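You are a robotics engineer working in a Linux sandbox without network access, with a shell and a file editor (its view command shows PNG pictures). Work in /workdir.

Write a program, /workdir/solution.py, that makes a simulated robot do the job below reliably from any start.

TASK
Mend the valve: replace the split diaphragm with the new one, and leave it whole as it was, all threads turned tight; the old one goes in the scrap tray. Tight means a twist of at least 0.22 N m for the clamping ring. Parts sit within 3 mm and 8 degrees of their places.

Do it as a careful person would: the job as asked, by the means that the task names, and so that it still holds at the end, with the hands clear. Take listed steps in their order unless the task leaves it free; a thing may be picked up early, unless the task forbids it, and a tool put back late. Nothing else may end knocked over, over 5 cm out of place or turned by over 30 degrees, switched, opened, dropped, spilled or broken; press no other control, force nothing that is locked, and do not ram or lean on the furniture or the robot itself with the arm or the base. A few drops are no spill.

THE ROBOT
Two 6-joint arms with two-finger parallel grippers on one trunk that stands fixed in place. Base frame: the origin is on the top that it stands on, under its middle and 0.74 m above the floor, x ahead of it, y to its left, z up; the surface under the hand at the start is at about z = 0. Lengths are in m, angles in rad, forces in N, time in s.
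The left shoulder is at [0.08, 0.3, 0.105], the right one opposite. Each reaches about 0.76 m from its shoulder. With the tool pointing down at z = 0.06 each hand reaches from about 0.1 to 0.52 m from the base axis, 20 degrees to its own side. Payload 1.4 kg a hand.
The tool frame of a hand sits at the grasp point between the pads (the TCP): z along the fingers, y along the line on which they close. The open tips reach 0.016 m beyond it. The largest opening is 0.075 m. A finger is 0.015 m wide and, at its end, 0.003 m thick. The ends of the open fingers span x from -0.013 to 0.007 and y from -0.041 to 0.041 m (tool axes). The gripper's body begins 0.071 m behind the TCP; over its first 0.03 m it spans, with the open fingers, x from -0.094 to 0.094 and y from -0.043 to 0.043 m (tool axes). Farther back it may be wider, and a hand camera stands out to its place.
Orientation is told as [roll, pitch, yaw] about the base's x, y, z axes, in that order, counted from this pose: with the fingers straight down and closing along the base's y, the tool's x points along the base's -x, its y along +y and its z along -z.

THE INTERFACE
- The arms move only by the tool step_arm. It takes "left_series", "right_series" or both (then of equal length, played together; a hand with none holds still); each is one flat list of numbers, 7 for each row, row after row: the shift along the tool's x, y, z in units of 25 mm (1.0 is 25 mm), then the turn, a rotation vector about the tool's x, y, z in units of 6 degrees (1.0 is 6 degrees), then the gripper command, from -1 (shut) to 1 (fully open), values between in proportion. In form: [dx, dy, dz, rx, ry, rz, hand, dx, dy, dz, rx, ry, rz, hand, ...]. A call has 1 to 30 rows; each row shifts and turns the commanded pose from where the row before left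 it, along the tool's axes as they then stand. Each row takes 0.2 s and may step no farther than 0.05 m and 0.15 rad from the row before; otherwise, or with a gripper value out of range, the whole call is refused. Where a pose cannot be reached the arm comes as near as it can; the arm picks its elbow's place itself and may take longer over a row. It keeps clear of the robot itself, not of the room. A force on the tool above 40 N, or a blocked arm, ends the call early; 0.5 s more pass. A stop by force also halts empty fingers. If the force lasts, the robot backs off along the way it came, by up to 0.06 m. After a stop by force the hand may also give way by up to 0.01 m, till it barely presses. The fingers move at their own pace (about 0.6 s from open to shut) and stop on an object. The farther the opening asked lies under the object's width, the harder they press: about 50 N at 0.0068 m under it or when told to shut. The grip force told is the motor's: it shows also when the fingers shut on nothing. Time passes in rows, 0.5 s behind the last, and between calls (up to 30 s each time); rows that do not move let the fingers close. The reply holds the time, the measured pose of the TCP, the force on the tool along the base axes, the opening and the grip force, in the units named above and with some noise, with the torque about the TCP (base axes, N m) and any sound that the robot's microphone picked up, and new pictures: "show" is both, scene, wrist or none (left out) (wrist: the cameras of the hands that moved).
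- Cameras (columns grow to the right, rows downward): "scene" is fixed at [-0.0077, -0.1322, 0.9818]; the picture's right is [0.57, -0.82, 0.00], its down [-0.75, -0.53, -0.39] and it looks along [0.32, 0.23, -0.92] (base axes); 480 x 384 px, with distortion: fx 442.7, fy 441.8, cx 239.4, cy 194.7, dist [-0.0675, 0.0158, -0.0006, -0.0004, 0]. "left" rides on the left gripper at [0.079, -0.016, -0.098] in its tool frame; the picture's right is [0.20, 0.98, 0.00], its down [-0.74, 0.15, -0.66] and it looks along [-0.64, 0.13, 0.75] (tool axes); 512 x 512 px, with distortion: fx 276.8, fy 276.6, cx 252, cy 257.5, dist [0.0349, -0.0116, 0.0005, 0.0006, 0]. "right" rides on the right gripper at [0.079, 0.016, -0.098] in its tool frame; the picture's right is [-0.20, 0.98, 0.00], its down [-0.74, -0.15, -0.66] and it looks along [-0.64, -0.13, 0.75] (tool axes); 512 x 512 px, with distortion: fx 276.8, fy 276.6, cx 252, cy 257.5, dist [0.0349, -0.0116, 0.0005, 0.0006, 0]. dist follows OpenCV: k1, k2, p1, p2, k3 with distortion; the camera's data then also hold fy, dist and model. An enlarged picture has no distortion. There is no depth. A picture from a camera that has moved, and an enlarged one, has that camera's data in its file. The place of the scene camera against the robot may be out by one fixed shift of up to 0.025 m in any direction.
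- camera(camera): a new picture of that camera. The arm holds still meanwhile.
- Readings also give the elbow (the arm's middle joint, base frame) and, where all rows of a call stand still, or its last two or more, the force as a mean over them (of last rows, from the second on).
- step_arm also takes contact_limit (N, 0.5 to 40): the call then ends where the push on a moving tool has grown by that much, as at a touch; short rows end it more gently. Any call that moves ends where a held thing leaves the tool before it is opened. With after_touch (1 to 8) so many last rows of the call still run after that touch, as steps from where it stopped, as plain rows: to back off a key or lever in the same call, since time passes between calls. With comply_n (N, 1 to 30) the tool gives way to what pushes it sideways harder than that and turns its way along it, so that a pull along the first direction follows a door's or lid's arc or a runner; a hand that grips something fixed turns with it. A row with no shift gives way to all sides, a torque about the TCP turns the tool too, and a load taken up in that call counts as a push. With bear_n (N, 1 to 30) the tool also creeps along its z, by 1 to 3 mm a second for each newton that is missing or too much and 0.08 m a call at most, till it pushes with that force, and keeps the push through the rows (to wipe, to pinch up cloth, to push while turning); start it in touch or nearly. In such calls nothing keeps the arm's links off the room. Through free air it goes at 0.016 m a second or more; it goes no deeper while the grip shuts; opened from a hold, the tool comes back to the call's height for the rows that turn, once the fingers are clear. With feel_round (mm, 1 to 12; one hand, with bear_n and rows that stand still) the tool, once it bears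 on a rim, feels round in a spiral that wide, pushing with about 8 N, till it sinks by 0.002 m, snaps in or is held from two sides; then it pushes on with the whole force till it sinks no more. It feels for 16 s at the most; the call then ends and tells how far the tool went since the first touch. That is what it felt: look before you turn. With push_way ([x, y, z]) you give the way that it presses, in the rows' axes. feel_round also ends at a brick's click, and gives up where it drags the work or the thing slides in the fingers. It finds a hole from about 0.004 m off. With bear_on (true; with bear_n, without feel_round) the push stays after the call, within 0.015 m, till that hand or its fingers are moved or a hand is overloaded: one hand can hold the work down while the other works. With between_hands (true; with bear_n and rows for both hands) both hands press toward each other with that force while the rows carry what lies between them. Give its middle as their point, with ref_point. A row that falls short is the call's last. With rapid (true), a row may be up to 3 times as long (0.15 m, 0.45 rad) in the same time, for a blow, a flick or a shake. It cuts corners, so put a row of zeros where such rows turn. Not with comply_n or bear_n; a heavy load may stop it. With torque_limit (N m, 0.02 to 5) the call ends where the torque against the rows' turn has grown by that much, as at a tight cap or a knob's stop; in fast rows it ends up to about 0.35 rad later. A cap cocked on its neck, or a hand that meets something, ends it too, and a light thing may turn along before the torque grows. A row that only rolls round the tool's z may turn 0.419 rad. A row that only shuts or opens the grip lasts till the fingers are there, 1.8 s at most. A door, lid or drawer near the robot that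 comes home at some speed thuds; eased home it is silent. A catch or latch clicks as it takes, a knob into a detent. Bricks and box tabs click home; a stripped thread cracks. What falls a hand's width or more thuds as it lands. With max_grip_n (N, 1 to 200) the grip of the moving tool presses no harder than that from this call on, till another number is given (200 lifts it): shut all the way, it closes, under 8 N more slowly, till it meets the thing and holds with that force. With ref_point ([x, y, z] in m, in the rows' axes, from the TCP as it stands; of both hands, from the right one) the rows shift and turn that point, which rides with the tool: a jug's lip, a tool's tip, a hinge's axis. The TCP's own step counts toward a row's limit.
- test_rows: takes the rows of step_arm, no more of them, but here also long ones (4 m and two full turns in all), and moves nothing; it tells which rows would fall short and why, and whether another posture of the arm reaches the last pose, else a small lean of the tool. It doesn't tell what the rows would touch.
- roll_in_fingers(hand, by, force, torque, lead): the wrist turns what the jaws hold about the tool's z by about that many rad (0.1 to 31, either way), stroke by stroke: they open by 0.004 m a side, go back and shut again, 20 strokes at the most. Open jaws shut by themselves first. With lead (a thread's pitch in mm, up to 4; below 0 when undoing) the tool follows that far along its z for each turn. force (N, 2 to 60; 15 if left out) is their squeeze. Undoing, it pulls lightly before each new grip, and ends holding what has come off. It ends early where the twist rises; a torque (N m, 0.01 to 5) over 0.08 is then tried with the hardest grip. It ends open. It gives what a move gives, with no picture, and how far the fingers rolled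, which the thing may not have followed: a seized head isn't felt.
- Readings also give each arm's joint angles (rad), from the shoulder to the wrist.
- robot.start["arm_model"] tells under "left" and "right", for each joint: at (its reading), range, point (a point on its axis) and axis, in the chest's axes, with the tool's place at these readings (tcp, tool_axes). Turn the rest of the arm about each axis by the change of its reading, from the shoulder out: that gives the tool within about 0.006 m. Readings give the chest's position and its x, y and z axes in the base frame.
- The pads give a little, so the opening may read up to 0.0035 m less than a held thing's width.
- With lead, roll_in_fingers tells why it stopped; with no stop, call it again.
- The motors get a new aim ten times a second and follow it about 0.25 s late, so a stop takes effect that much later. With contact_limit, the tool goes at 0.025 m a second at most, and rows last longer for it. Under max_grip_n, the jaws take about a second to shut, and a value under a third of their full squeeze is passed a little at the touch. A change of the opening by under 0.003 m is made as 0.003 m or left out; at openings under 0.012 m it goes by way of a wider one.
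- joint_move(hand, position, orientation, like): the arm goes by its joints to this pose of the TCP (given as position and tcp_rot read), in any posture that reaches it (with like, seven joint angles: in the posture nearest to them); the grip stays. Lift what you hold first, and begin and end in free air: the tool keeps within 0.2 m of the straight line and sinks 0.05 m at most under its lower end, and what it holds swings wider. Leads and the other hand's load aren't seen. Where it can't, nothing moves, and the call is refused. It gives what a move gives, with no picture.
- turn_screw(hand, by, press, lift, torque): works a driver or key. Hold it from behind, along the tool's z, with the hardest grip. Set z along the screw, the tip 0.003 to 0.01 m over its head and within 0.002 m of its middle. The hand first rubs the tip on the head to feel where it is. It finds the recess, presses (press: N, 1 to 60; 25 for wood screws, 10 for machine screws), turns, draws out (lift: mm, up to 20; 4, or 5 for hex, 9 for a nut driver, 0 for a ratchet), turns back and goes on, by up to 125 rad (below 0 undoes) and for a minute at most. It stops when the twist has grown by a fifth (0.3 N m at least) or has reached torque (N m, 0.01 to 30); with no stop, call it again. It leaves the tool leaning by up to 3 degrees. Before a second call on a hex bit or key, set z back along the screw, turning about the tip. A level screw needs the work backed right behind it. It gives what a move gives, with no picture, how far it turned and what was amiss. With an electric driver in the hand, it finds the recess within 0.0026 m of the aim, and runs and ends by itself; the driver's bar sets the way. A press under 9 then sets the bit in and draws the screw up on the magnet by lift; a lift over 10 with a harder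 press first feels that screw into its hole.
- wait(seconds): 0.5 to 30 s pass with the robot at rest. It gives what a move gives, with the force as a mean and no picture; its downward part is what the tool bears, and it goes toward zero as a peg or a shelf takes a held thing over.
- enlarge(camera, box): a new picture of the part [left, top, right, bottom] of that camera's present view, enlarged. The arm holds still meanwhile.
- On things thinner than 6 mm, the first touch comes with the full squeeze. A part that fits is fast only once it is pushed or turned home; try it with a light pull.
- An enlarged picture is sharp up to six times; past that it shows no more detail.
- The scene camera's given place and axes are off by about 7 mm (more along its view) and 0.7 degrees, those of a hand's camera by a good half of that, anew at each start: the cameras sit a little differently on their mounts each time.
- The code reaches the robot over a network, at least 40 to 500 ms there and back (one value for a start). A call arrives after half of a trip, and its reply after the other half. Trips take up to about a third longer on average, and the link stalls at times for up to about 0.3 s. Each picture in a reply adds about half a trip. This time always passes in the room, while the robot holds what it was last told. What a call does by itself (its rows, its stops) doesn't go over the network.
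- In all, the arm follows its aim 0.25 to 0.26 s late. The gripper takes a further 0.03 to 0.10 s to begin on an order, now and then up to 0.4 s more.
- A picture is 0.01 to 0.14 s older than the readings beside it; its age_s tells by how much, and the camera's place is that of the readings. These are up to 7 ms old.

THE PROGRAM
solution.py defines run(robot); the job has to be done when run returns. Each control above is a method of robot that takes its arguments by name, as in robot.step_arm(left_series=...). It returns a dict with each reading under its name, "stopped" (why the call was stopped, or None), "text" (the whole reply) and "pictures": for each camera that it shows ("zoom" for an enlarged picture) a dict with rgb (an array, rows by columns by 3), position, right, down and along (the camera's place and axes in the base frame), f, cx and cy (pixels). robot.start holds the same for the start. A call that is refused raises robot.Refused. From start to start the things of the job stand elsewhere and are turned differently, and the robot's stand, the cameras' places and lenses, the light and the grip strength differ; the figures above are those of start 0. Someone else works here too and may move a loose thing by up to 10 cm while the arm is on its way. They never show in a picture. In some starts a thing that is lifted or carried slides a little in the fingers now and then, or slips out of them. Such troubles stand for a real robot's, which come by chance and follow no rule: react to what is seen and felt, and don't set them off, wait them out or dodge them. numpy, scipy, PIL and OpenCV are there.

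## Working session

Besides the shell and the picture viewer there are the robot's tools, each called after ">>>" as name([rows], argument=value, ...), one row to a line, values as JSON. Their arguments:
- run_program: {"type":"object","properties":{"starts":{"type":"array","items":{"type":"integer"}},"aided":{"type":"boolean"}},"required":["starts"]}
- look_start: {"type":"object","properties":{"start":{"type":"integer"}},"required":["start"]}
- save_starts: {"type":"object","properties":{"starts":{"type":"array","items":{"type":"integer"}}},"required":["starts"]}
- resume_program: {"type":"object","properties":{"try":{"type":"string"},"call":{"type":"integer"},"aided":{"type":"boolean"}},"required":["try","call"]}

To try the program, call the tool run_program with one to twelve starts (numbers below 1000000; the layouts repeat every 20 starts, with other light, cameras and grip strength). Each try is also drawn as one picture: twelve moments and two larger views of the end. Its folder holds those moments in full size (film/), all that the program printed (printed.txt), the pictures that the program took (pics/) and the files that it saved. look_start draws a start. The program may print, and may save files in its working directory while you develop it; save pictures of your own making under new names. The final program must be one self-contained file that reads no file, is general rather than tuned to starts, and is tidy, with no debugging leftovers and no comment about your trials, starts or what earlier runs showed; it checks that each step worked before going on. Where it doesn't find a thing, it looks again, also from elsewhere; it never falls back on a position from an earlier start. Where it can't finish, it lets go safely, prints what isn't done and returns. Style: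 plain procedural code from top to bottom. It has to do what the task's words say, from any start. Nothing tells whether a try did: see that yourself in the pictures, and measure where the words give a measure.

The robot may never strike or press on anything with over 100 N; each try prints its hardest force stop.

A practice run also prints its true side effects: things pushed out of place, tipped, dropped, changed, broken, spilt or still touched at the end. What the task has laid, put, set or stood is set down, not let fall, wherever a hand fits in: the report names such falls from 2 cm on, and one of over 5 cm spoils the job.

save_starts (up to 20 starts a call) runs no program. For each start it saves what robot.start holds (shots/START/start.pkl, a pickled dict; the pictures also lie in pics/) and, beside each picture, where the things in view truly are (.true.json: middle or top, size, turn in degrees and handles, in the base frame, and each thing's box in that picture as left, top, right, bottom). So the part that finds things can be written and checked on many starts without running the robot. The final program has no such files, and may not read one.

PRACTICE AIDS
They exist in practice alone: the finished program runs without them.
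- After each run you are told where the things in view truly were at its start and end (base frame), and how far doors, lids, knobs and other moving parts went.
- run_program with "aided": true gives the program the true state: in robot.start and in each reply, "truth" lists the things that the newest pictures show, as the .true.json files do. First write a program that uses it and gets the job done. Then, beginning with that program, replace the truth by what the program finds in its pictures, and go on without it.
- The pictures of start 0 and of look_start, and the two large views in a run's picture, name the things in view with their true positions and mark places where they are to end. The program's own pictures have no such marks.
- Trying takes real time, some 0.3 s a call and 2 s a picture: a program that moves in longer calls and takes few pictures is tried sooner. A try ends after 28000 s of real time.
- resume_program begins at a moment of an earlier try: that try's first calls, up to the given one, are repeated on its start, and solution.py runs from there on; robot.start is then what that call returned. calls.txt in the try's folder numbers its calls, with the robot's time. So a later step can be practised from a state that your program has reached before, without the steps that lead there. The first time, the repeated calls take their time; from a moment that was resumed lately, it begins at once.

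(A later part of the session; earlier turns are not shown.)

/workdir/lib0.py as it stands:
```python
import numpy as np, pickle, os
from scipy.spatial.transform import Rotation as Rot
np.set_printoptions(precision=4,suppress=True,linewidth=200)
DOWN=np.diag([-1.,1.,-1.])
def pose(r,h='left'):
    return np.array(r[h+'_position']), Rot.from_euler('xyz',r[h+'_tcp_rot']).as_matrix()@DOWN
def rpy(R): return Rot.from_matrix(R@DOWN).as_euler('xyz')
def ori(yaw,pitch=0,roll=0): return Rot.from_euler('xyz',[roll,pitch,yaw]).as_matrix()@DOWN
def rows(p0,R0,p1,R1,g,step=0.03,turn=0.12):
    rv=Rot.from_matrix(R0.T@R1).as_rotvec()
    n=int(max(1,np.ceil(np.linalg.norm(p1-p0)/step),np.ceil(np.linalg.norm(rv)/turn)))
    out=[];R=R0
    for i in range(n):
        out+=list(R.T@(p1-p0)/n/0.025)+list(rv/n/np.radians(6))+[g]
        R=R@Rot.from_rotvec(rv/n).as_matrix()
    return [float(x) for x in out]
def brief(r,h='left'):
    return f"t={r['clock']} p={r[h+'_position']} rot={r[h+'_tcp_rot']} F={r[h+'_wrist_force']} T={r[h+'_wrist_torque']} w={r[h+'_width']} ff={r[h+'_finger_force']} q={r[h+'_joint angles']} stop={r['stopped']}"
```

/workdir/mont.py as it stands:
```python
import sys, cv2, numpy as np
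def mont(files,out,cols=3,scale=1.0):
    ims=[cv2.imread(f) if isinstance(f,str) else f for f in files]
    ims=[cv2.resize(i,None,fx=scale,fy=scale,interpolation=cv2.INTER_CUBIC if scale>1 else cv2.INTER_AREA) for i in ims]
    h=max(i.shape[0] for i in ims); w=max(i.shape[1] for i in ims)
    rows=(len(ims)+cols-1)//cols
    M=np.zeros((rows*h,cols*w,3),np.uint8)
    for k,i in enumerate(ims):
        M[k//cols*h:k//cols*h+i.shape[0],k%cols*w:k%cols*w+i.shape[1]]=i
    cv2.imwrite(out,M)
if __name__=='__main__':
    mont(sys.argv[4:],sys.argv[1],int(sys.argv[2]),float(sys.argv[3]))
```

```bash
cd /workdir; cut -c1-260 runs/003_start0/printed.txt; ls runs/003_start0/pics; python3 mont.py v/a.png 3 1.0 $(ls runs/003_start0/pics/*.png | tail -n +4)
```

```text
/workdir/runs/003_start0 ['.link', 'solution.py', 'printed.txt', 'pics'] True
t=0.0 p=[0.397, 0.294, 0.1176] rot=[-0.01, 0.005, 0.005] F=[-0.7, -0.7, -0.6] T=[0.0, 0.01, 0.0] w=0.0749 ff=0.1 q=[0.01, 0.431, 0.0, 1.33, 1.386, 1.56, 0.016] stop=None
t=0.8 p=[0.397, 0.2937, 0.1175] rot=[-0.01, 0.005, 0.005] F=[-0.4, 0.9, 0.3] T=[0.01, 0.0, 0.05] w=0.0749 ff=0.1 q=[0.01, 0.431, 0.0, 1.33, 1.386, 1.56, 0.016] stop=None
t=1.8 p=[0.397, 0.2937, 0.1176] rot=[-0.01, 0.005, 0.005] F=[-0.6, 0.3, -0.5] T=[-0.04, 0.0, 0.02] w=0.0749 ff=0.0 q=[0.01, 0.431, 0.0, 1.33, 1.386, 1.56, 0.016] stop=None
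t=2.8 p=[0.397, 0.2937, 0.1176] rot=[-0.01, 0.005, 0.005] F=[0.1, -0.1, -0.3] T=[-0.03, 0.04, 0.01] w=0.0749 ff=0.0 q=[0.01, 0.431, 0.0, 1.33, 1.386, 1.56, 0.016] stop=None
clock: 2.8
left_position: [0.397, 0.2937, 0.1176]
left_tcp_rot: [-0.01, 0.005, 0.005]
left_wrist_force: [0.1, -0.1, -0.3]
left_mean force: [-0.26, -0.07, 0.03]
left_wrist_torque: [-0.03, 0.04, 0.01]
left_width: 0.0749
left_finger_force: 0.0
left_joint angles: [0.01, 0.431, 0.0, 1.33, 1.386, 1.56, 0.016]
left_elbow: [0.1901, 0.2992, 0.3449]
right_position: [0.3981, -0.2932, 0.1251]
right_tcp_rot: [0.014, 0.009, -0.002]
right_wrist_force: [0.0, 0.2, -0.3]
right_mean force: [-0.18, 0.09, 0.06]
right_wrist_torque: [0.01, -0.03, 0.02]
right_width: 0.0749
right_finger_force: 0.1
right_joint angles: [0.01, 0.442, 0.0, 1.285, 1.424, 1.557, 0.014]
right_elbow: [0.193, -0.2979, 0.344]
left joints allow a turn about the tool's z of: [2.094, -2.094]
chest position: [0.0001, -0.0002, 0.105]
chest axes: [[1.0, 0.0, 0.0], [0.0, 1.0, 0.0], [0.0, 0.0, 1.0]]
[0.33  0.294 0.17 ] [0. 0. 0.]
t=4.1 p=[0.3396, 0.2944, 0.169] rot=[-0.009, -0.022, 0.002] F=[1.9, 1.2, 2.1] T=[0.01, -0.08, -0.03] w=0.0749 ff=0.1 q=[0.012, 0.19, 0.0, 1.438, 1.491, 1.564, 0.014] stop=None
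t=6.1 p=[0.3354, 0.2945, 0.168] rot=[-0.007, -0.005, 0.002] F=[2.1, -0.2, 1.3] T=[-0.01, -0.02, 0.01] w=0.0749 ff=0.1 q=[0.014, 0.188, 0.0, 1.447, 1.501, 1.564, 0.014] stop=None
[0.2   0.054 0.17 ] [ 0.      0.     -1.0596]
t=8.8 p=[0.1991, 0.0565, 0.169] rot=[-0.012, -0.01, -1.038] F=[-1.0, 0.9, -1.3] T=[0.01, -0.04, 0.02] w=0.0749 ff=0.0 q=[1.044, 0.206, 0.0, 1.421, 1.503, 1.559, 0.005] stop=None
t=10.8 p=[0.1977, 0.057, 0.1697] rot=[-0.012, -0.006, -1.044] F=[-1.1, 2.0, -1.0] T=[-0.03, 0.0, 0.07] w=0.0749 ff=0.1 q=[1.047, 0.206, 0.0, 1.419, 1.511, 1.559, 0.003] stop=None
[0.2   0.054 0.15 ] [ 0.      0.     -1.0596]
t=11.7 p=[0.1969, 0.0575, 0.1557] rot=[-0.012, 0.007, -1.044] F=[0.4, -0.4, 0.8] T=[0.01, -0.01, 0.0] w=0.0749 ff=0.1 q=[1.049, 0.206, 0.0, 1.477, 1.466, 1.559, 0.005] stop=None
t=13.7 p=[0.1988, 0.0544, 0.1544] rot=[-0.012, -0.007, -1.044] F=[1.3, -0.1, 1.1] T=[0.0, 0.03, 0.04] w=0.0749 ff=0.0 q=[1.049, 0.206, 0.0, 1.48, 1.449, 1.559, 0.005] stop=None
clock: 13.7
left_position: [0.1988, 0.0544, 0.1544]
left_tcp_rot: [-0.012, -0.007, -1.044]
left_wrist_force: [1.3, -0.1, 1.1]
left_mean force: [0.36, -0.49, 0.88]
left_wrist_torque: [0.0, 0.03, 0.04]
left_width: 0.0749
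left_finger_force: 0.0
left_joint angles: [1.049, 0.206, 0.0, 1.48, 1.449, 1.559, 0.005]
left_elbow: [0.0971, 0.2362, 0.3633]
right_position: [0.3982, -0.2932, 0.1251]
right_tcp_rot: [0.014, 0.009, -0.002]
right_wrist_force: [0.2, -0.1, 0.2]
right_mean force: [-0.07, 0.2, -0.29]
right_wrist_torque: [0.04, -0.01, 0.02]
right_width: 0.0749
right_finger_force: 0.0
right_joint angles: [0.01, 0.442, 0.0, 1.285, 1.424, 1.557, 0.014]
right_elbow: [0.193, -0.2979, 0.344]
chest position: [0.0001, -0.0002, 0.105]
chest axes: [[1.0, 0.0, 0.0], [0.0, 1.0, 0.0], [0.0, 0.0, 1.0]]
t=14.6 p=[0.1988, 0.0544, 0.1543] rot=[-0.012, -0.007, -1.044] F=[0.2, -0.6, 0.4] T=[0.0, 0.0, 0.02] w=0.0749 ff=0.0 q=[1.049, 0.206, 0.0, 1.48, 1.449, 1.559, 0.005] stop=None
t=15.6 p=[0.1982, 0.0553, 0.1524] rot=[-0.012, -0.003, -1.044] F=[0.4, -1.1, -0.2] T=[0.05, 0.03, 0.02] w=0.0749 ff=0.1 q=[1.049, 0.206, 0.0, 1.489, 1.445, 1.559, 0.005] stop=None
t=16.6 p=[0.1978, 0.0558, 0.1521] rot=[-0.012, 0.0, -1.044] F=[0.1, -1.5, 1.4] T=[0.0, 0.0, 0.05] w=0.0749 ff=0.0 q=[1.049, 0.206, 0.0, 1.491, 1.445, 1.559, 0.005] stop=None
t=17.5 p=[0.1972, 0.0565, 0.1509] rot=[-0.012, 0.004, -1.044] F=[0.9, -0.2, 1.4] T=[-0.01, 0.01, 0.05] w=0.0749 ff=0.0 q=[1.049, 0.204, 0.0, 1.496, 1.443, 1.559, 0.003] stop=None
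t=18.4 p=[0.1971, 0.0573, 0.1503] rot=[-0.012, 0.007, -1.045] F=[0.3, -0.2, 0.8] T=[0.03, 0.04, 0.07] w=0.0749 ff=0.0 q=[1.049, 0.204, 0.0, 1.501, 1.443, 1.559, 0.003] stop=None
t=19.4 p=[0.1964, 0.0581, 0.1489] rot=[-0.012, 0.012, -1.046] F=[1.4, -1.1, -0.1] T=[0.03, 0.03, 0.01] w=0.0749 ff=0.0 q=[1.049, 0.204, 0.0, 1.506, 1.443, 1.559, 0.003] stop=None
t=20.3 p=[0.1963, 0.0582, 0.1487] rot=[-0.012, 0.012, -1.046] F=[0.4, -0.8, -0.1] T=[0.01, 0.03, -0.02] w=0.0749 ff=0.0 q=[1.049, 0.204, 0.0, 1.508, 1.442, 1.559, 0.003] stop=None
t=21.3 p=[0.1962, 0.0581, 0.1486] rot=[-0.012, 0.012, -1.046] F=[-0.1, 0.9, -0.7] T=[0.0, 0.02, 0.04] w=0.0749 ff=0.2 q=[1.049, 0.204, 0.0, 1.508, 1.442, 1.559, 0.003] stop=None
t=22.2 p=[0.1962, 0.0581, 0.1486] rot=[-0.012, 0.012, -1.046] F=[-0.7, 0.9, -1.1] T=[-0.03, 0.03, 0.02] w=0.0749 ff=0.1 q=[1.049, 0.204, 0.0, 1.508, 1.442, 1.559, 0.003] stop=None
t=23.1 p=[0.1962, 0.058, 0.1486] rot=[-0.012, 0.012, -1.046] F=[-0.6, 0.6, -0.5] T=[0.02, 0.02, 0.03] w=0.0749 ff=0.1 q=[1.049, 0.206, 0.0, 1.506, 1.443, 1.559, 0.003] stop=None
t=24.1 p=[0.1963, 0.058, 0.1486] rot=[-0.012, 0.012, -1.046] F=[-1.4, 1.0, -0.6] T=[0.01, 0.02, 0.03] w=0.0749 ff=0.0 q=[1.049, 0.206, 0.0, 1.506, 1.443, 1.559, 0.003] stop=None
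t=25.1 p=[0.1961, 0.0578, 0.1487] rot=[-0.012, 0.012, -1.046] F=[-0.2, 1.0, -1.3] T=[-0.06, 0.01, -0.01] w=0.0749 ff=0.1 q=[1.051, 0.206, 0.0, 1.506, 1.443, 1.559, 0.005] stop=None
t=26.0 p=[0.1966, 0.0579, 0.1487] rot=[-0.012, 0.012, -1.046] F=[-1.5, 0.7, -1.0] T=[0.03, 0.01, 0.04] w=0.0749 ff=0.0 q=[1.049, 0.206, 0.0, 1.506, 1.443, 1.559, 0.003] stop=None
t=26.9 p=[0.1973, 0.0579, 0.1488] rot=[-0.012, 0.012, -1.046] F=[-0.5, 1.7, -0.9] T=[-0.02, 0.01, 0.0] w=0.0749 ff=0.0 q=[1.047, 0.206, 0.0, 1.504, 1.443, 1.559, 0.002] stop=None
t=27.9 p=[0.1984, 0.0581, 0.1495] rot=[-0.012, 0.009, -1.049] F=[-0.5, 0.8, -1.5] T=[-0.02, 0.0, 0.04] w=0.0749 ff=0.0 q=[1.045, 0.206, 0.0, 1.501, 1.443, 1.559, -0.003] stop=None
t=28.8 p=[0.1987, 0.0581, 0.1495] rot=[-0.012, 0.009, -1.051] F=[-1.2, 2.2, -1.0] T=[-0.01, 0.02, 0.02] w=0.0749 ff=0.0 q=[1.045, 0.206, 0.0, 1.501, 1.443, 1.559, -0.005] stop=None
t=29.8 p=[0.1988, 0.0582, 0.1497] rot=[-0.012, 0.009, -1.054] F=[-1.4, 0.3, -0.9] T=[0.0, 0.03, 0.0] w=0.0749 ff=0.0 q=[1.044, 0.208, 0.0, 1.501, 1.443, 1.559, -0.01] stop=None
t=30.7 p=[0.199, 0.0582, 0.1497] rot=[-0.012, 0.009, -1.054] F=[-1.5, 1.4, -1.3] T=[0.0, 0.05, 0.04] w=0.0749 ff=0.1 q=[1.044, 0.208, 0.0, 1.501, 1.443, 1.559, -0.01] stop=None
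t=31.7 p=[0.1991, 0.0581, 0.1498] rot=[-0.012, 0.009, -1.054] F=[-1.0, 0.4, -1.1] T=[0.02, 0.03, 0.03] w=0.0749 ff=0.0 q=[1.044, 0.208, 0.0, 1.499, 1.443, 1.559, -0.012] stop=None
t=32.7 p=[0.1992, 0.058, 0.1498] rot=[-0.012, 0.007, -1.054] F=[-0.7, 1.3, -1.1] T=[0.02, -0.01, 0.02] w=0.0749 ff=0.1 q=[1.044, 0.208, 0.0, 1.499, 1.443, 1.559, -0.01] stop=None
t=33.6 p=[0.1991, 0.058, 0.1498] rot=[-0.012, 0.007, -1.054] F=[-0.3, 0.3, -0.3] T=[0.0, 0.02, 0.01] w=0.0749 ff=0.0 q=[1.044, 0.206, 0.0, 1.499, 1.442, 1.559, -0.01] stop=None
t=34.6 p=[0.1987, 0.0577, 0.1499] rot=[-0.012, 0.007, -1.056] F=[0.1, 0.5, -1.2] T=[0.01, 0.04, 0.01] w=0.0749 ff=0.1 q=[1.045, 0.206, 0.0, 1.499, 1.442, 1.559, -0.01] stop=None
t=35.5 p=[0.1986, 0.0574, 0.1498] rot=[-0.012, 0.007, -1.058] F=[0.1, 0.6, -0.3] T=[0.03, 0.0, -0.03] w=0.0749 ff=0.1 q=[1.045, 0.206, 0.0, 1.499, 1.442, 1.559, -0.01] stop=None
t=36.5 p=[0.1982, 0.0571, 0.1499] rot=[-0.012, 0.007, -1.06] F=[-0.5, 0.9, -1.2] T=[-0.04, 0.0, 0.02] w=0.0749 ff=0.1 q=[1.049, 0.206, 0.0, 1.499, 1.442, 1.559, -0.01] stop=None
t=37.5 p=[0.198, 0.057, 0.1498] rot=[-0.012, 0.007, -1.06] F=[-0.4, 0.7, 0.0] T=[0.01, 0.06, -0.03] w=0.0749 ff=0.0 q=[1.049, 0.206, 0.0, 1.499, 1.442, 1.559, -0.01] stop=None
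t=38.4 p=[0.1982, 0.0566, 0.1497] rot=[-0.012, 0.005, -1.059] F=[-0.5, 0.3, 0.5] T=[0.0, 0.02, -0.02] w=0.0749 ff=0.1 q=[1.049, 0.206, 0.0, 1.499, 1.44, 1.559, -0.01] stop=None
t=39.4 p=[0.1992, 0.0557, 0.1497] rot=[-0.012, 0.0, -1.059] F=[0.2, 0.1, 0.7] T=[0.0, 0.0, -0.01] w=0.0749 ff=0.0 q=[1.049, 0.206, 0.0, 1.499, 1.435, 1.559, -0.01] stop=None
t=40.3 p=[0.1995, 0.0546, 0.1494] rot=[-0.012, -0.005, -1.06] F=[0.2, -0.6, 0.7] T=[0.02, 0.03, 0.0] w=0.0749 ff=0.0 q=[1.049, 0.206, 0.0, 1.499, 1.429, 1.559, -0.01] stop=None
t=41.2 p=[0.1998, 0.0543, 0.1492] rot=[-0.012, -0.007, -1.059] F=[0.6, -1.0, 0.9] T=[0.03, 0.0, 0.0] w=0.0749 ff=0.0 q=[1.049, 0.206, 0.0, 1.501, 1.428, 1.559, -0.01] stop=None
t=42.2 p=[0.1997, 0.0535, 0.1487] rot=[-0.012, -0.009, -1.059] F=[0.5, -0.5, -0.3] T=[0.01, 0.06, 0.0] w=0.0749 ff=0.0 q=[1.049, 0.206, 0.0, 1.501, 1.424, 1.559, -0.01] stop=None
t=43.1 p=[0.1998, 0.0535, 0.1486] rot=[-0.012, -0.01, -1.059] F=[0.6, -0.5, 0.6] T=[0.02, 0.01, 0.0] w=0.0749 ff=0.0 q=[1.049, 0.206, 0.0, 1.503, 1.424, 1.559, -0.01] stop=None
t=44.1 p=[0.1999, 0.0536, 0.1485] rot=[-0.012, -0.009, -1.059] F=[0.5, -0.4, 0.0] T=[0.0, 0.05, -0.01] w=0.0749 ff=0.1 q=[1.049, 0.206, 0.0, 1.503, 1.424, 1.559, -0.01] stop=None
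t=45.0 p=[0.1996, 0.0535, 0.1485] rot=[-0.012, -0.009, -1.059] F=[0.5, 0.3, 0.2] T=[-0.06, -0.01, 0.0] w=0.0749 ff=0.0 q=[1.049, 0.206, 0.0, 1.503, 1.424, 1.559, -0.01] stop=None
t=46.0 p=[0.1998, 0.0537, 0.1485] rot=[-0.012, -0.009, -1.059] F=[1.2, 1.1, -0.4] T=[0.0, 0.01, 0.03] w=0.0749 ff=0.0 q=[1.049, 0.206, 0.0, 1.503, 1.424, 1.559, -0.01] stop=None
t=46.9 p=[0.1996, 0.0536, 0.1486] rot=[-0.012, -0.009, -1.059] F=[0.5, 0.0, -0.6] T=[-0.02, 0.02, 0.03] w=0.0749 ff=0.0 q=[1.049, 0.206, 0.0, 1.501, 1.424, 1.559, -0.01] stop=None
t=47.9 p=[0.1994, 0.0538, 0.1487] rot=[-0.012, -0.007, -1.059] F=[-0.2, 0.7, 0.2] T=[-0.01, 0.0, -0.03] w=0.0749 ff=0.1 q=[1.049, 0.206, 0.0, 1.501, 1.426, 1.559, -0.01] stop=None
taken dict_keys(['stopped', 'text', 'taken', 'truth', 'pictures'])
2.57 times; it has an f, cx and cy of its own dict_keys(['stopped', 'text', '2.57 times; it has an f, cx and cy of its own', 'truth', 'pictures'])
t=50.0 p=[0.1989, 0.0551, 0.1491] rot=[-0.01, -0.001, -1.059] F=[-0.9, 2.0, -1.2] T=[0.0, 0.01, -0.02] w=0.0 ff=33.4 q=[1.051, 0.208, 0.0, 1.501, 1.433, 1.559, -0.01] stop=None
2.57 times; it has an f, cx and cy of its own dict_keys(['stopped', 'text', '2.57 times; it has an f, cx and cy of its own', 'truth', 'pictures'])
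{'stopped': None, 'text': 'left hand would fall short: row 1, 2 (row 1: joint 4 at its end (1 is at the shoulder); short by 0.037 m and 0.0 rad; no clear posture reaches the last pose from here; it does with the tool turned by [-0.14, -0.506, 0.0] rad about th
000_left.json
000_left.png
000_right.json
000_right.png
000_scene.json
000_scene.png
004_left.json
004_left.png
004_scene.json
004_scene.png
006_left.json
006_left.png
006_scene.json
006_scene.png
008_left.json
008_left.png
008_scene.json
008_scene.png
052_left.json
052_left.png
053_zoom.json
053_zoom.png
054_left.json
054_left.png
055_zoom.json
055_zoom.png
```

View /workdir/v/a.png

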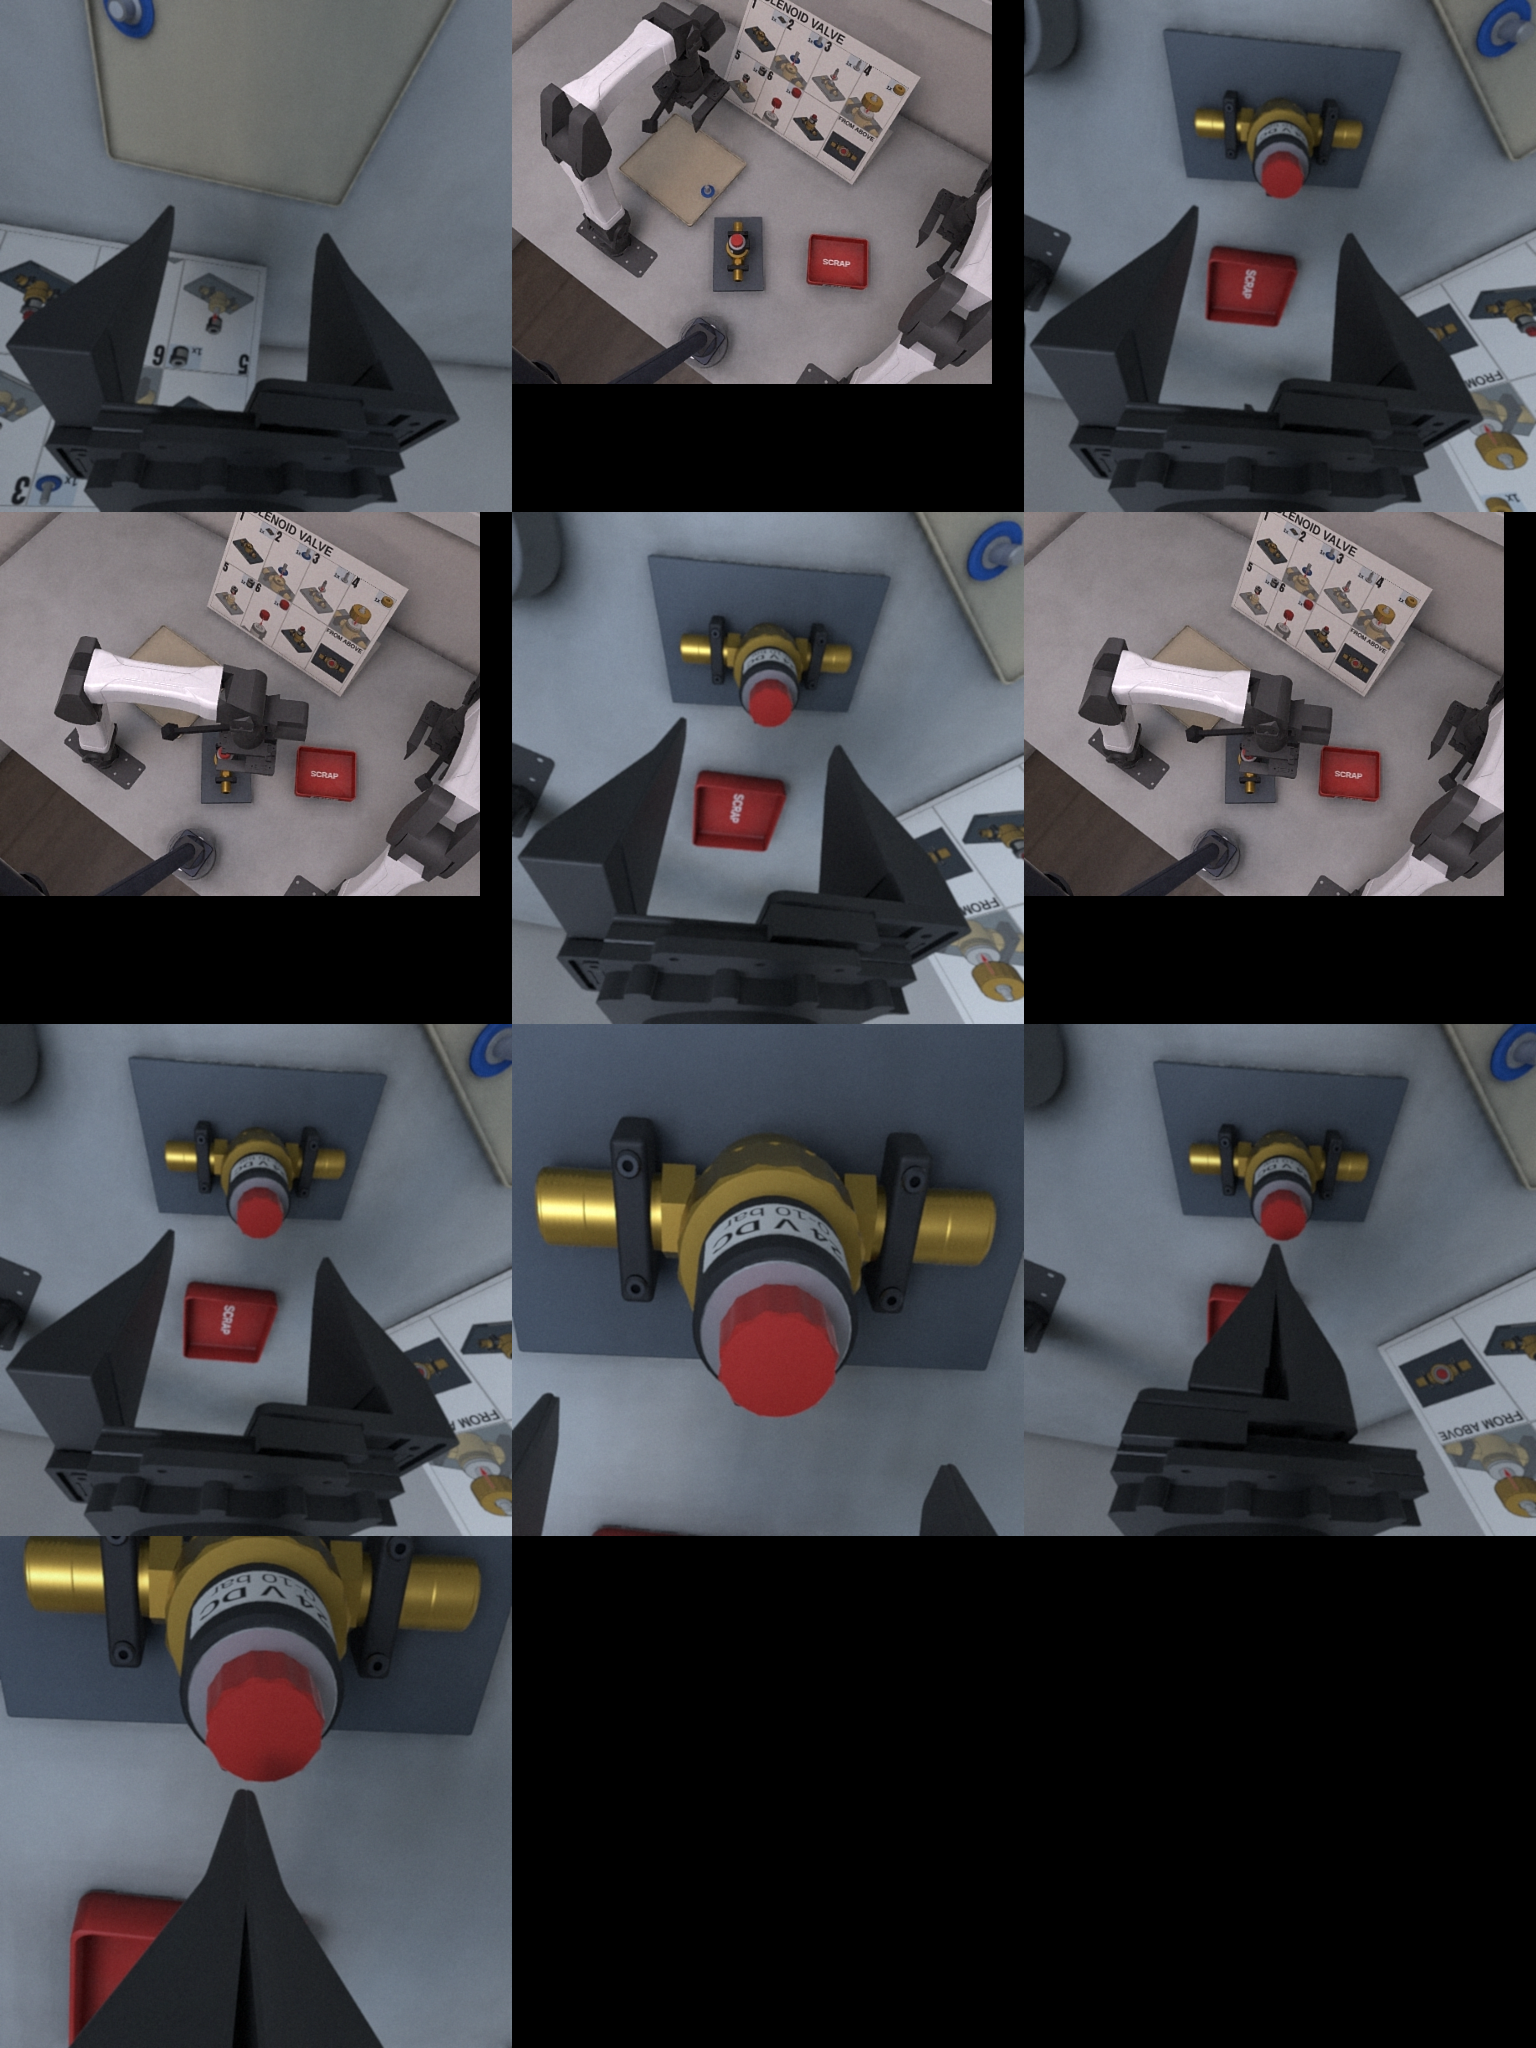

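```bash
cd /workdir; cat >> lib0.py <<'EOF'
IDX=[0,1,3,4,5,6]
def chain(start,h):
    m=start['arm_model'][h]
    c=np.array(start['chest position'])
    ax=np.array(m['axis'])[IDX]; ax/=np.linalg.norm(ax,axis=1)[:,None]
    U,_,Vt=np.linalg.svd(np.array(m['tool_axes']).T)
    return dict(at=np.array(m['at'])[IDX],rng=np.array(m['range'])[IDX],pt=np.array(m['point'])[IDX]+c,ax=ax,tcp=np.array(m['tcp'])+c,R=U@Vt)
def fk(m,q,jac=False):
    R=np.eye(3);t=np.zeros(3);A=[];P=[]
    for i in range(6):
        A.append(R@m['ax'][i]);P.append(R@m['pt'][i]+t)
        Ri=Rot.from_rotvec(m['ax'][i]*(q[i]-m['at'][i])).as_matrix()
        t=t+R@(m['pt'][i]-Ri@m['pt'][i]);R=R@Ri
    p=R@m['tcp']+t
    if jac:
        A=np.array(A);P=np.array(P)
        return p,R@m['R'],np.vstack([np.cross(A,p-P).T,A.T])
    return p,R@m['R']
def ik(m,p,R,q):
    q=np.array(q,float)
    for it in range(30):
        p0,R0,J=fk(m,q,True)
        e=np.r_[p-p0,Rot.from_matrix(R@R0.T).as_rotvec()]
        if np.abs(e).max()<1e-7: break
        d=np.linalg.solve(J.T@J+1e-6*np.eye(6),J.T@e)
        q+=d*min(1,0.4/np.abs(d).max())
    return q
def jr(r,h='left'): return np.array(r[h+'_joint angles'])[IDX]
def row(p0,R0,p1,R1,g):
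    return [float(x) for x in list(R0.T@(p1-p0)/0.025)+list(Rot.from_matrix(R0.T@R1).as_rotvec()/np.radians(6))+[g]]
EOF
cat > solution.py <<'EOF'
import sys; sys.path.insert(0,'/workdir')
from lib0 import *
def run(robot):
    r=robot.start
    m=chain(r,'left')
    p,R=pose(r)
    yaw=np.arctan2(0.054-0.3,0.198-0.06)
    for tp,tR in [([0.33,0.294,0.17],ori(0)),([0.2,0.054,0.16],ori(yaw))]:
        tp=np.array(tp)
        r=robot.step_arm(left_series=rows(p,R,tp,tR,1))
        p,R=tp,tR
    q0=ik(m,p,R,jr(r))
    log=[]
    def rec(r,q,pic=False):
        pm,Rm=pose(r); qm=ik(m,pm,Rm,jr(r))
        print(r['clock'],'cmd',(q-q0)*1000,'meas',np.round((qm-q0)*1000,1),'read-ik',np.round((jr(r)-qm)*1000,1),r['left_wrist_force'])
    for j in range(6):
        print('joint',j)
        for d in [0.04,0.045,0.05,0.04,0.03,0.02,0.01,0,-0.04,-0.02,0]:
            q=q0.copy();q[j]+=d
            tp,tR=fk(m,q)
            r=robot.step_arm(left_series=row(p,R,tp,tR,1)); p,R=tp,tR
            rec(r,q)
            if d in (0.04,-0.04):
                for k in range(2):
                    r=robot.wait(seconds=1);rec(r,q)
EOF
```

```text
(no output)
```

>>> run_program(starts=[0])

```text
start 0: the program ran to its end; ended at 129 s after 104 calls; force stops 0; side effects: none; picture: runs/004_start0/film.png
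truly, at the start (base frame, m): returned valve body middle [0.198, 0.054, 0.024], turned -145.0 degrees; new diaphragm middle [0.281, 0.202, 0.019], turned 41.0 degrees; solenoid coil middle [0.2, 0.051, 0.077], turned -145.0 degrees; clamping ring middle [0.198, 0.054, 0.049], turned -145.0 degrees; coil cap middle [0.198, 0.054, 0.104], turned -145.0 degrees; scrap tray top [0.306, -0.139, 0.004], turned -61.0 degrees; valve repair tray middle [0.298, 0.293, 0.006], turned -94.0 degrees; scrap tray middle [0.306, -0.139, 0.014], turned -61.0 degrees; solenoid valve leaflet middle [0.603, 0.131, 0.133], turned -94.0 degrees
truly, at the end (base frame, m): returned valve body middle [0.198, 0.054, 0.024], turned -145.0 degrees; solenoid coil middle [0.2, 0.051, 0.077], turned -145.0 degrees; clamping ring middle [0.198, 0.054, 0.049], turned -145.0 degrees; coil cap middle [0.198, 0.054, 0.104], turned -145.0 degrees; scrap tray top [0.306, -0.139, 0.004], turned -61.0 degrees; scrap tray middle [0.306, -0.139, 0.014], turned -61.0 degrees; valve repair tray middle [0.298, 0.293, 0.006], turned -94.0 degrees; solenoid valve leaflet middle [0.603, 0.131, 0.133], turned -94.0 degrees
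   0.] meas [ -0.1  -7.   -3.2  -1.8 -28.    5.5] read-ik [-0.2  0.8 -3.2 -0.2  0.3 -0.1] [-0.2, 0.2, 0.8]
108.3 cmd [0. 0. 0. 0. 0. 0.] meas [ -0.4  -7.7  -2.4  -3.8 -16.    4.2] read-ik [ 0.1  1.6 -1.9  0.8  0.3  1.2] [0.1, 0.8, -0.1]
joint 5
109.3 cmd [ 0.  0.  0.  0.  0. 40.] meas [ 0.8 -8.3 -1.5 -4.4 -6.7 25.4] read-ik [ 0.9  2.1 -2.9  2.4  0.   1. ] [0.2, -0.3, 0.0]
111.0 cmd [ 0.  0.  0.  0.  0. 40.] meas [ 1.  -8.  -1.8 -4.4 -6.6 30.6] read-ik [ 0.7  1.8 -2.6  2.4 -0.1  0.8] [-1.5, 2.0, -0.5]
112.7 cmd [ 0.  0.  0.  0.  0. 40.] meas [ 1.1 -6.3 -3.5 -2.4 -6.7 31.7] read-ik [ 0.6  0.2 -0.9  0.4 -0.  -0.3] [0.4, 1.1, 0.3]
113.7 cmd [ 0.  0.  0.  0.  0. 45.] meas [-0.4 -6.7 -3.  -2.5 -6.6 35.2] read-ik [ 0.   0.5 -3.3  0.5 -0.1  0.2] [-0.1, 0.1, -0.1]
114.6 cmd [ 0.  0.  0.  0.  0. 50.] meas [ 0.4 -6.4 -3.4 -2.4 -6.6 36.9] read-ik [-0.7  0.2 -3.   0.4 -0.1 -0.6] [-0.1, 0.8, 0.4]
115.6 cmd [ 0.  0.  0.  0.  0. 40.] meas [ 0.4 -6.7 -2.7 -2.9 -6.6 38.9] read-ik [-0.7  0.5 -3.7  0.9 -0.1 -0.6] [-0.6, 0.3, -0.5]
117.3 cmd [ 0.  0.  0.  0.  0. 40.] meas [ 0.5 -6.7 -2.7 -2.9 -6.6 38.1] read-ik [-0.8  2.5 -3.7  0.9 -0.1  0.3] [0.2, 0.8, -0.4]
119.0 cmd [ 0.  0.  0.  0.  0. 40.] meas [ 0.5 -6.7 -2.2 -3.3 -6.6 38.1] read-ik [-0.8  2.6 -4.2  1.3 -0.1  0.3] [-0.2, 0.4, -1.2]
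120.0 cmd [ 0.  0.  0.  0.  0. 30.] meas [-0.5 -6.5 -2.5 -3.2 -6.6 37.1] read-ik [ 0.1  2.3 -3.9  1.2 -0.1 -0.7] [0.0, 1.5, 0.0]
120.9 cmd [ 0.  0.  0.  0.  0. 20.] meas [-0.2 -6.3 -2.8 -3.2 -6.7 33.4] read-ik [-0.1  0.1 -1.6  0.1 -0.1  0. ] [0.1, -0.7, 1.7]
121.8 cmd [ 0.  0.  0.  0.  0. 10.] meas [-0.1 -6.5 -2.  -3.6 -6.7 26.4] read-ik [-0.2  2.4 -2.4  1.6  0.  -0.1] [-1.1, 0.2, 1.5]
122.8 cmd [0. 0. 0. 0. 0. 0.] meas [ 0.7 -6.8 -2.5 -2.8 -6.9 16.3] read-ik [-1.   0.6 -1.9 -0.2  0.2 -0.9] [0.8, -0.3, 0.3]
123.7 cmd [  0.   0.   0.   0.   0. -40.] meas [  0.4  -6.6  -2.4  -2.9  -7.3 -17. ] read-ik [ 1.3  2.4 -2.   0.9  0.6 -0.6] [-0.6, 0.2, -0.5]
125.5 cmd [  0.   0.   0.   0.   0. -40.] meas [  0.7  -5.   -4.   -0.8  -7.3 -24.8] read-ik [ 1.   0.8 -0.4 -1.2  0.6  0.1] [0.0, 0.6, -0.2]
127.2 cmd [  0.   0.   0.   0.   0. -40.] meas [  0.7  -5.   -3.6  -1.2  -7.3 -24.8] read-ik [ 1.   0.9 -0.8 -0.8  0.6  0.1] [0.3, 0.5, -0.6]
128.2 cmd [  0.   0.   0.   0.   0. -20.] meas [  0.4  -6.4  -2.3  -3.2  -7.3 -24.1] read-ik [-0.7  2.2 -2.1  0.2  0.6  1.4] [0.5, -1.3, 1.2]
129.1 cmd [0. 0. 0. 0. 0. 0.] meas [ -1.2  -6.6  -1.6  -3.7  -7.3 -16.6] read-ik [ 0.9  2.4 -2.8  0.7  0.5  1. ] [0.6, -1.9, 0.5]
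```

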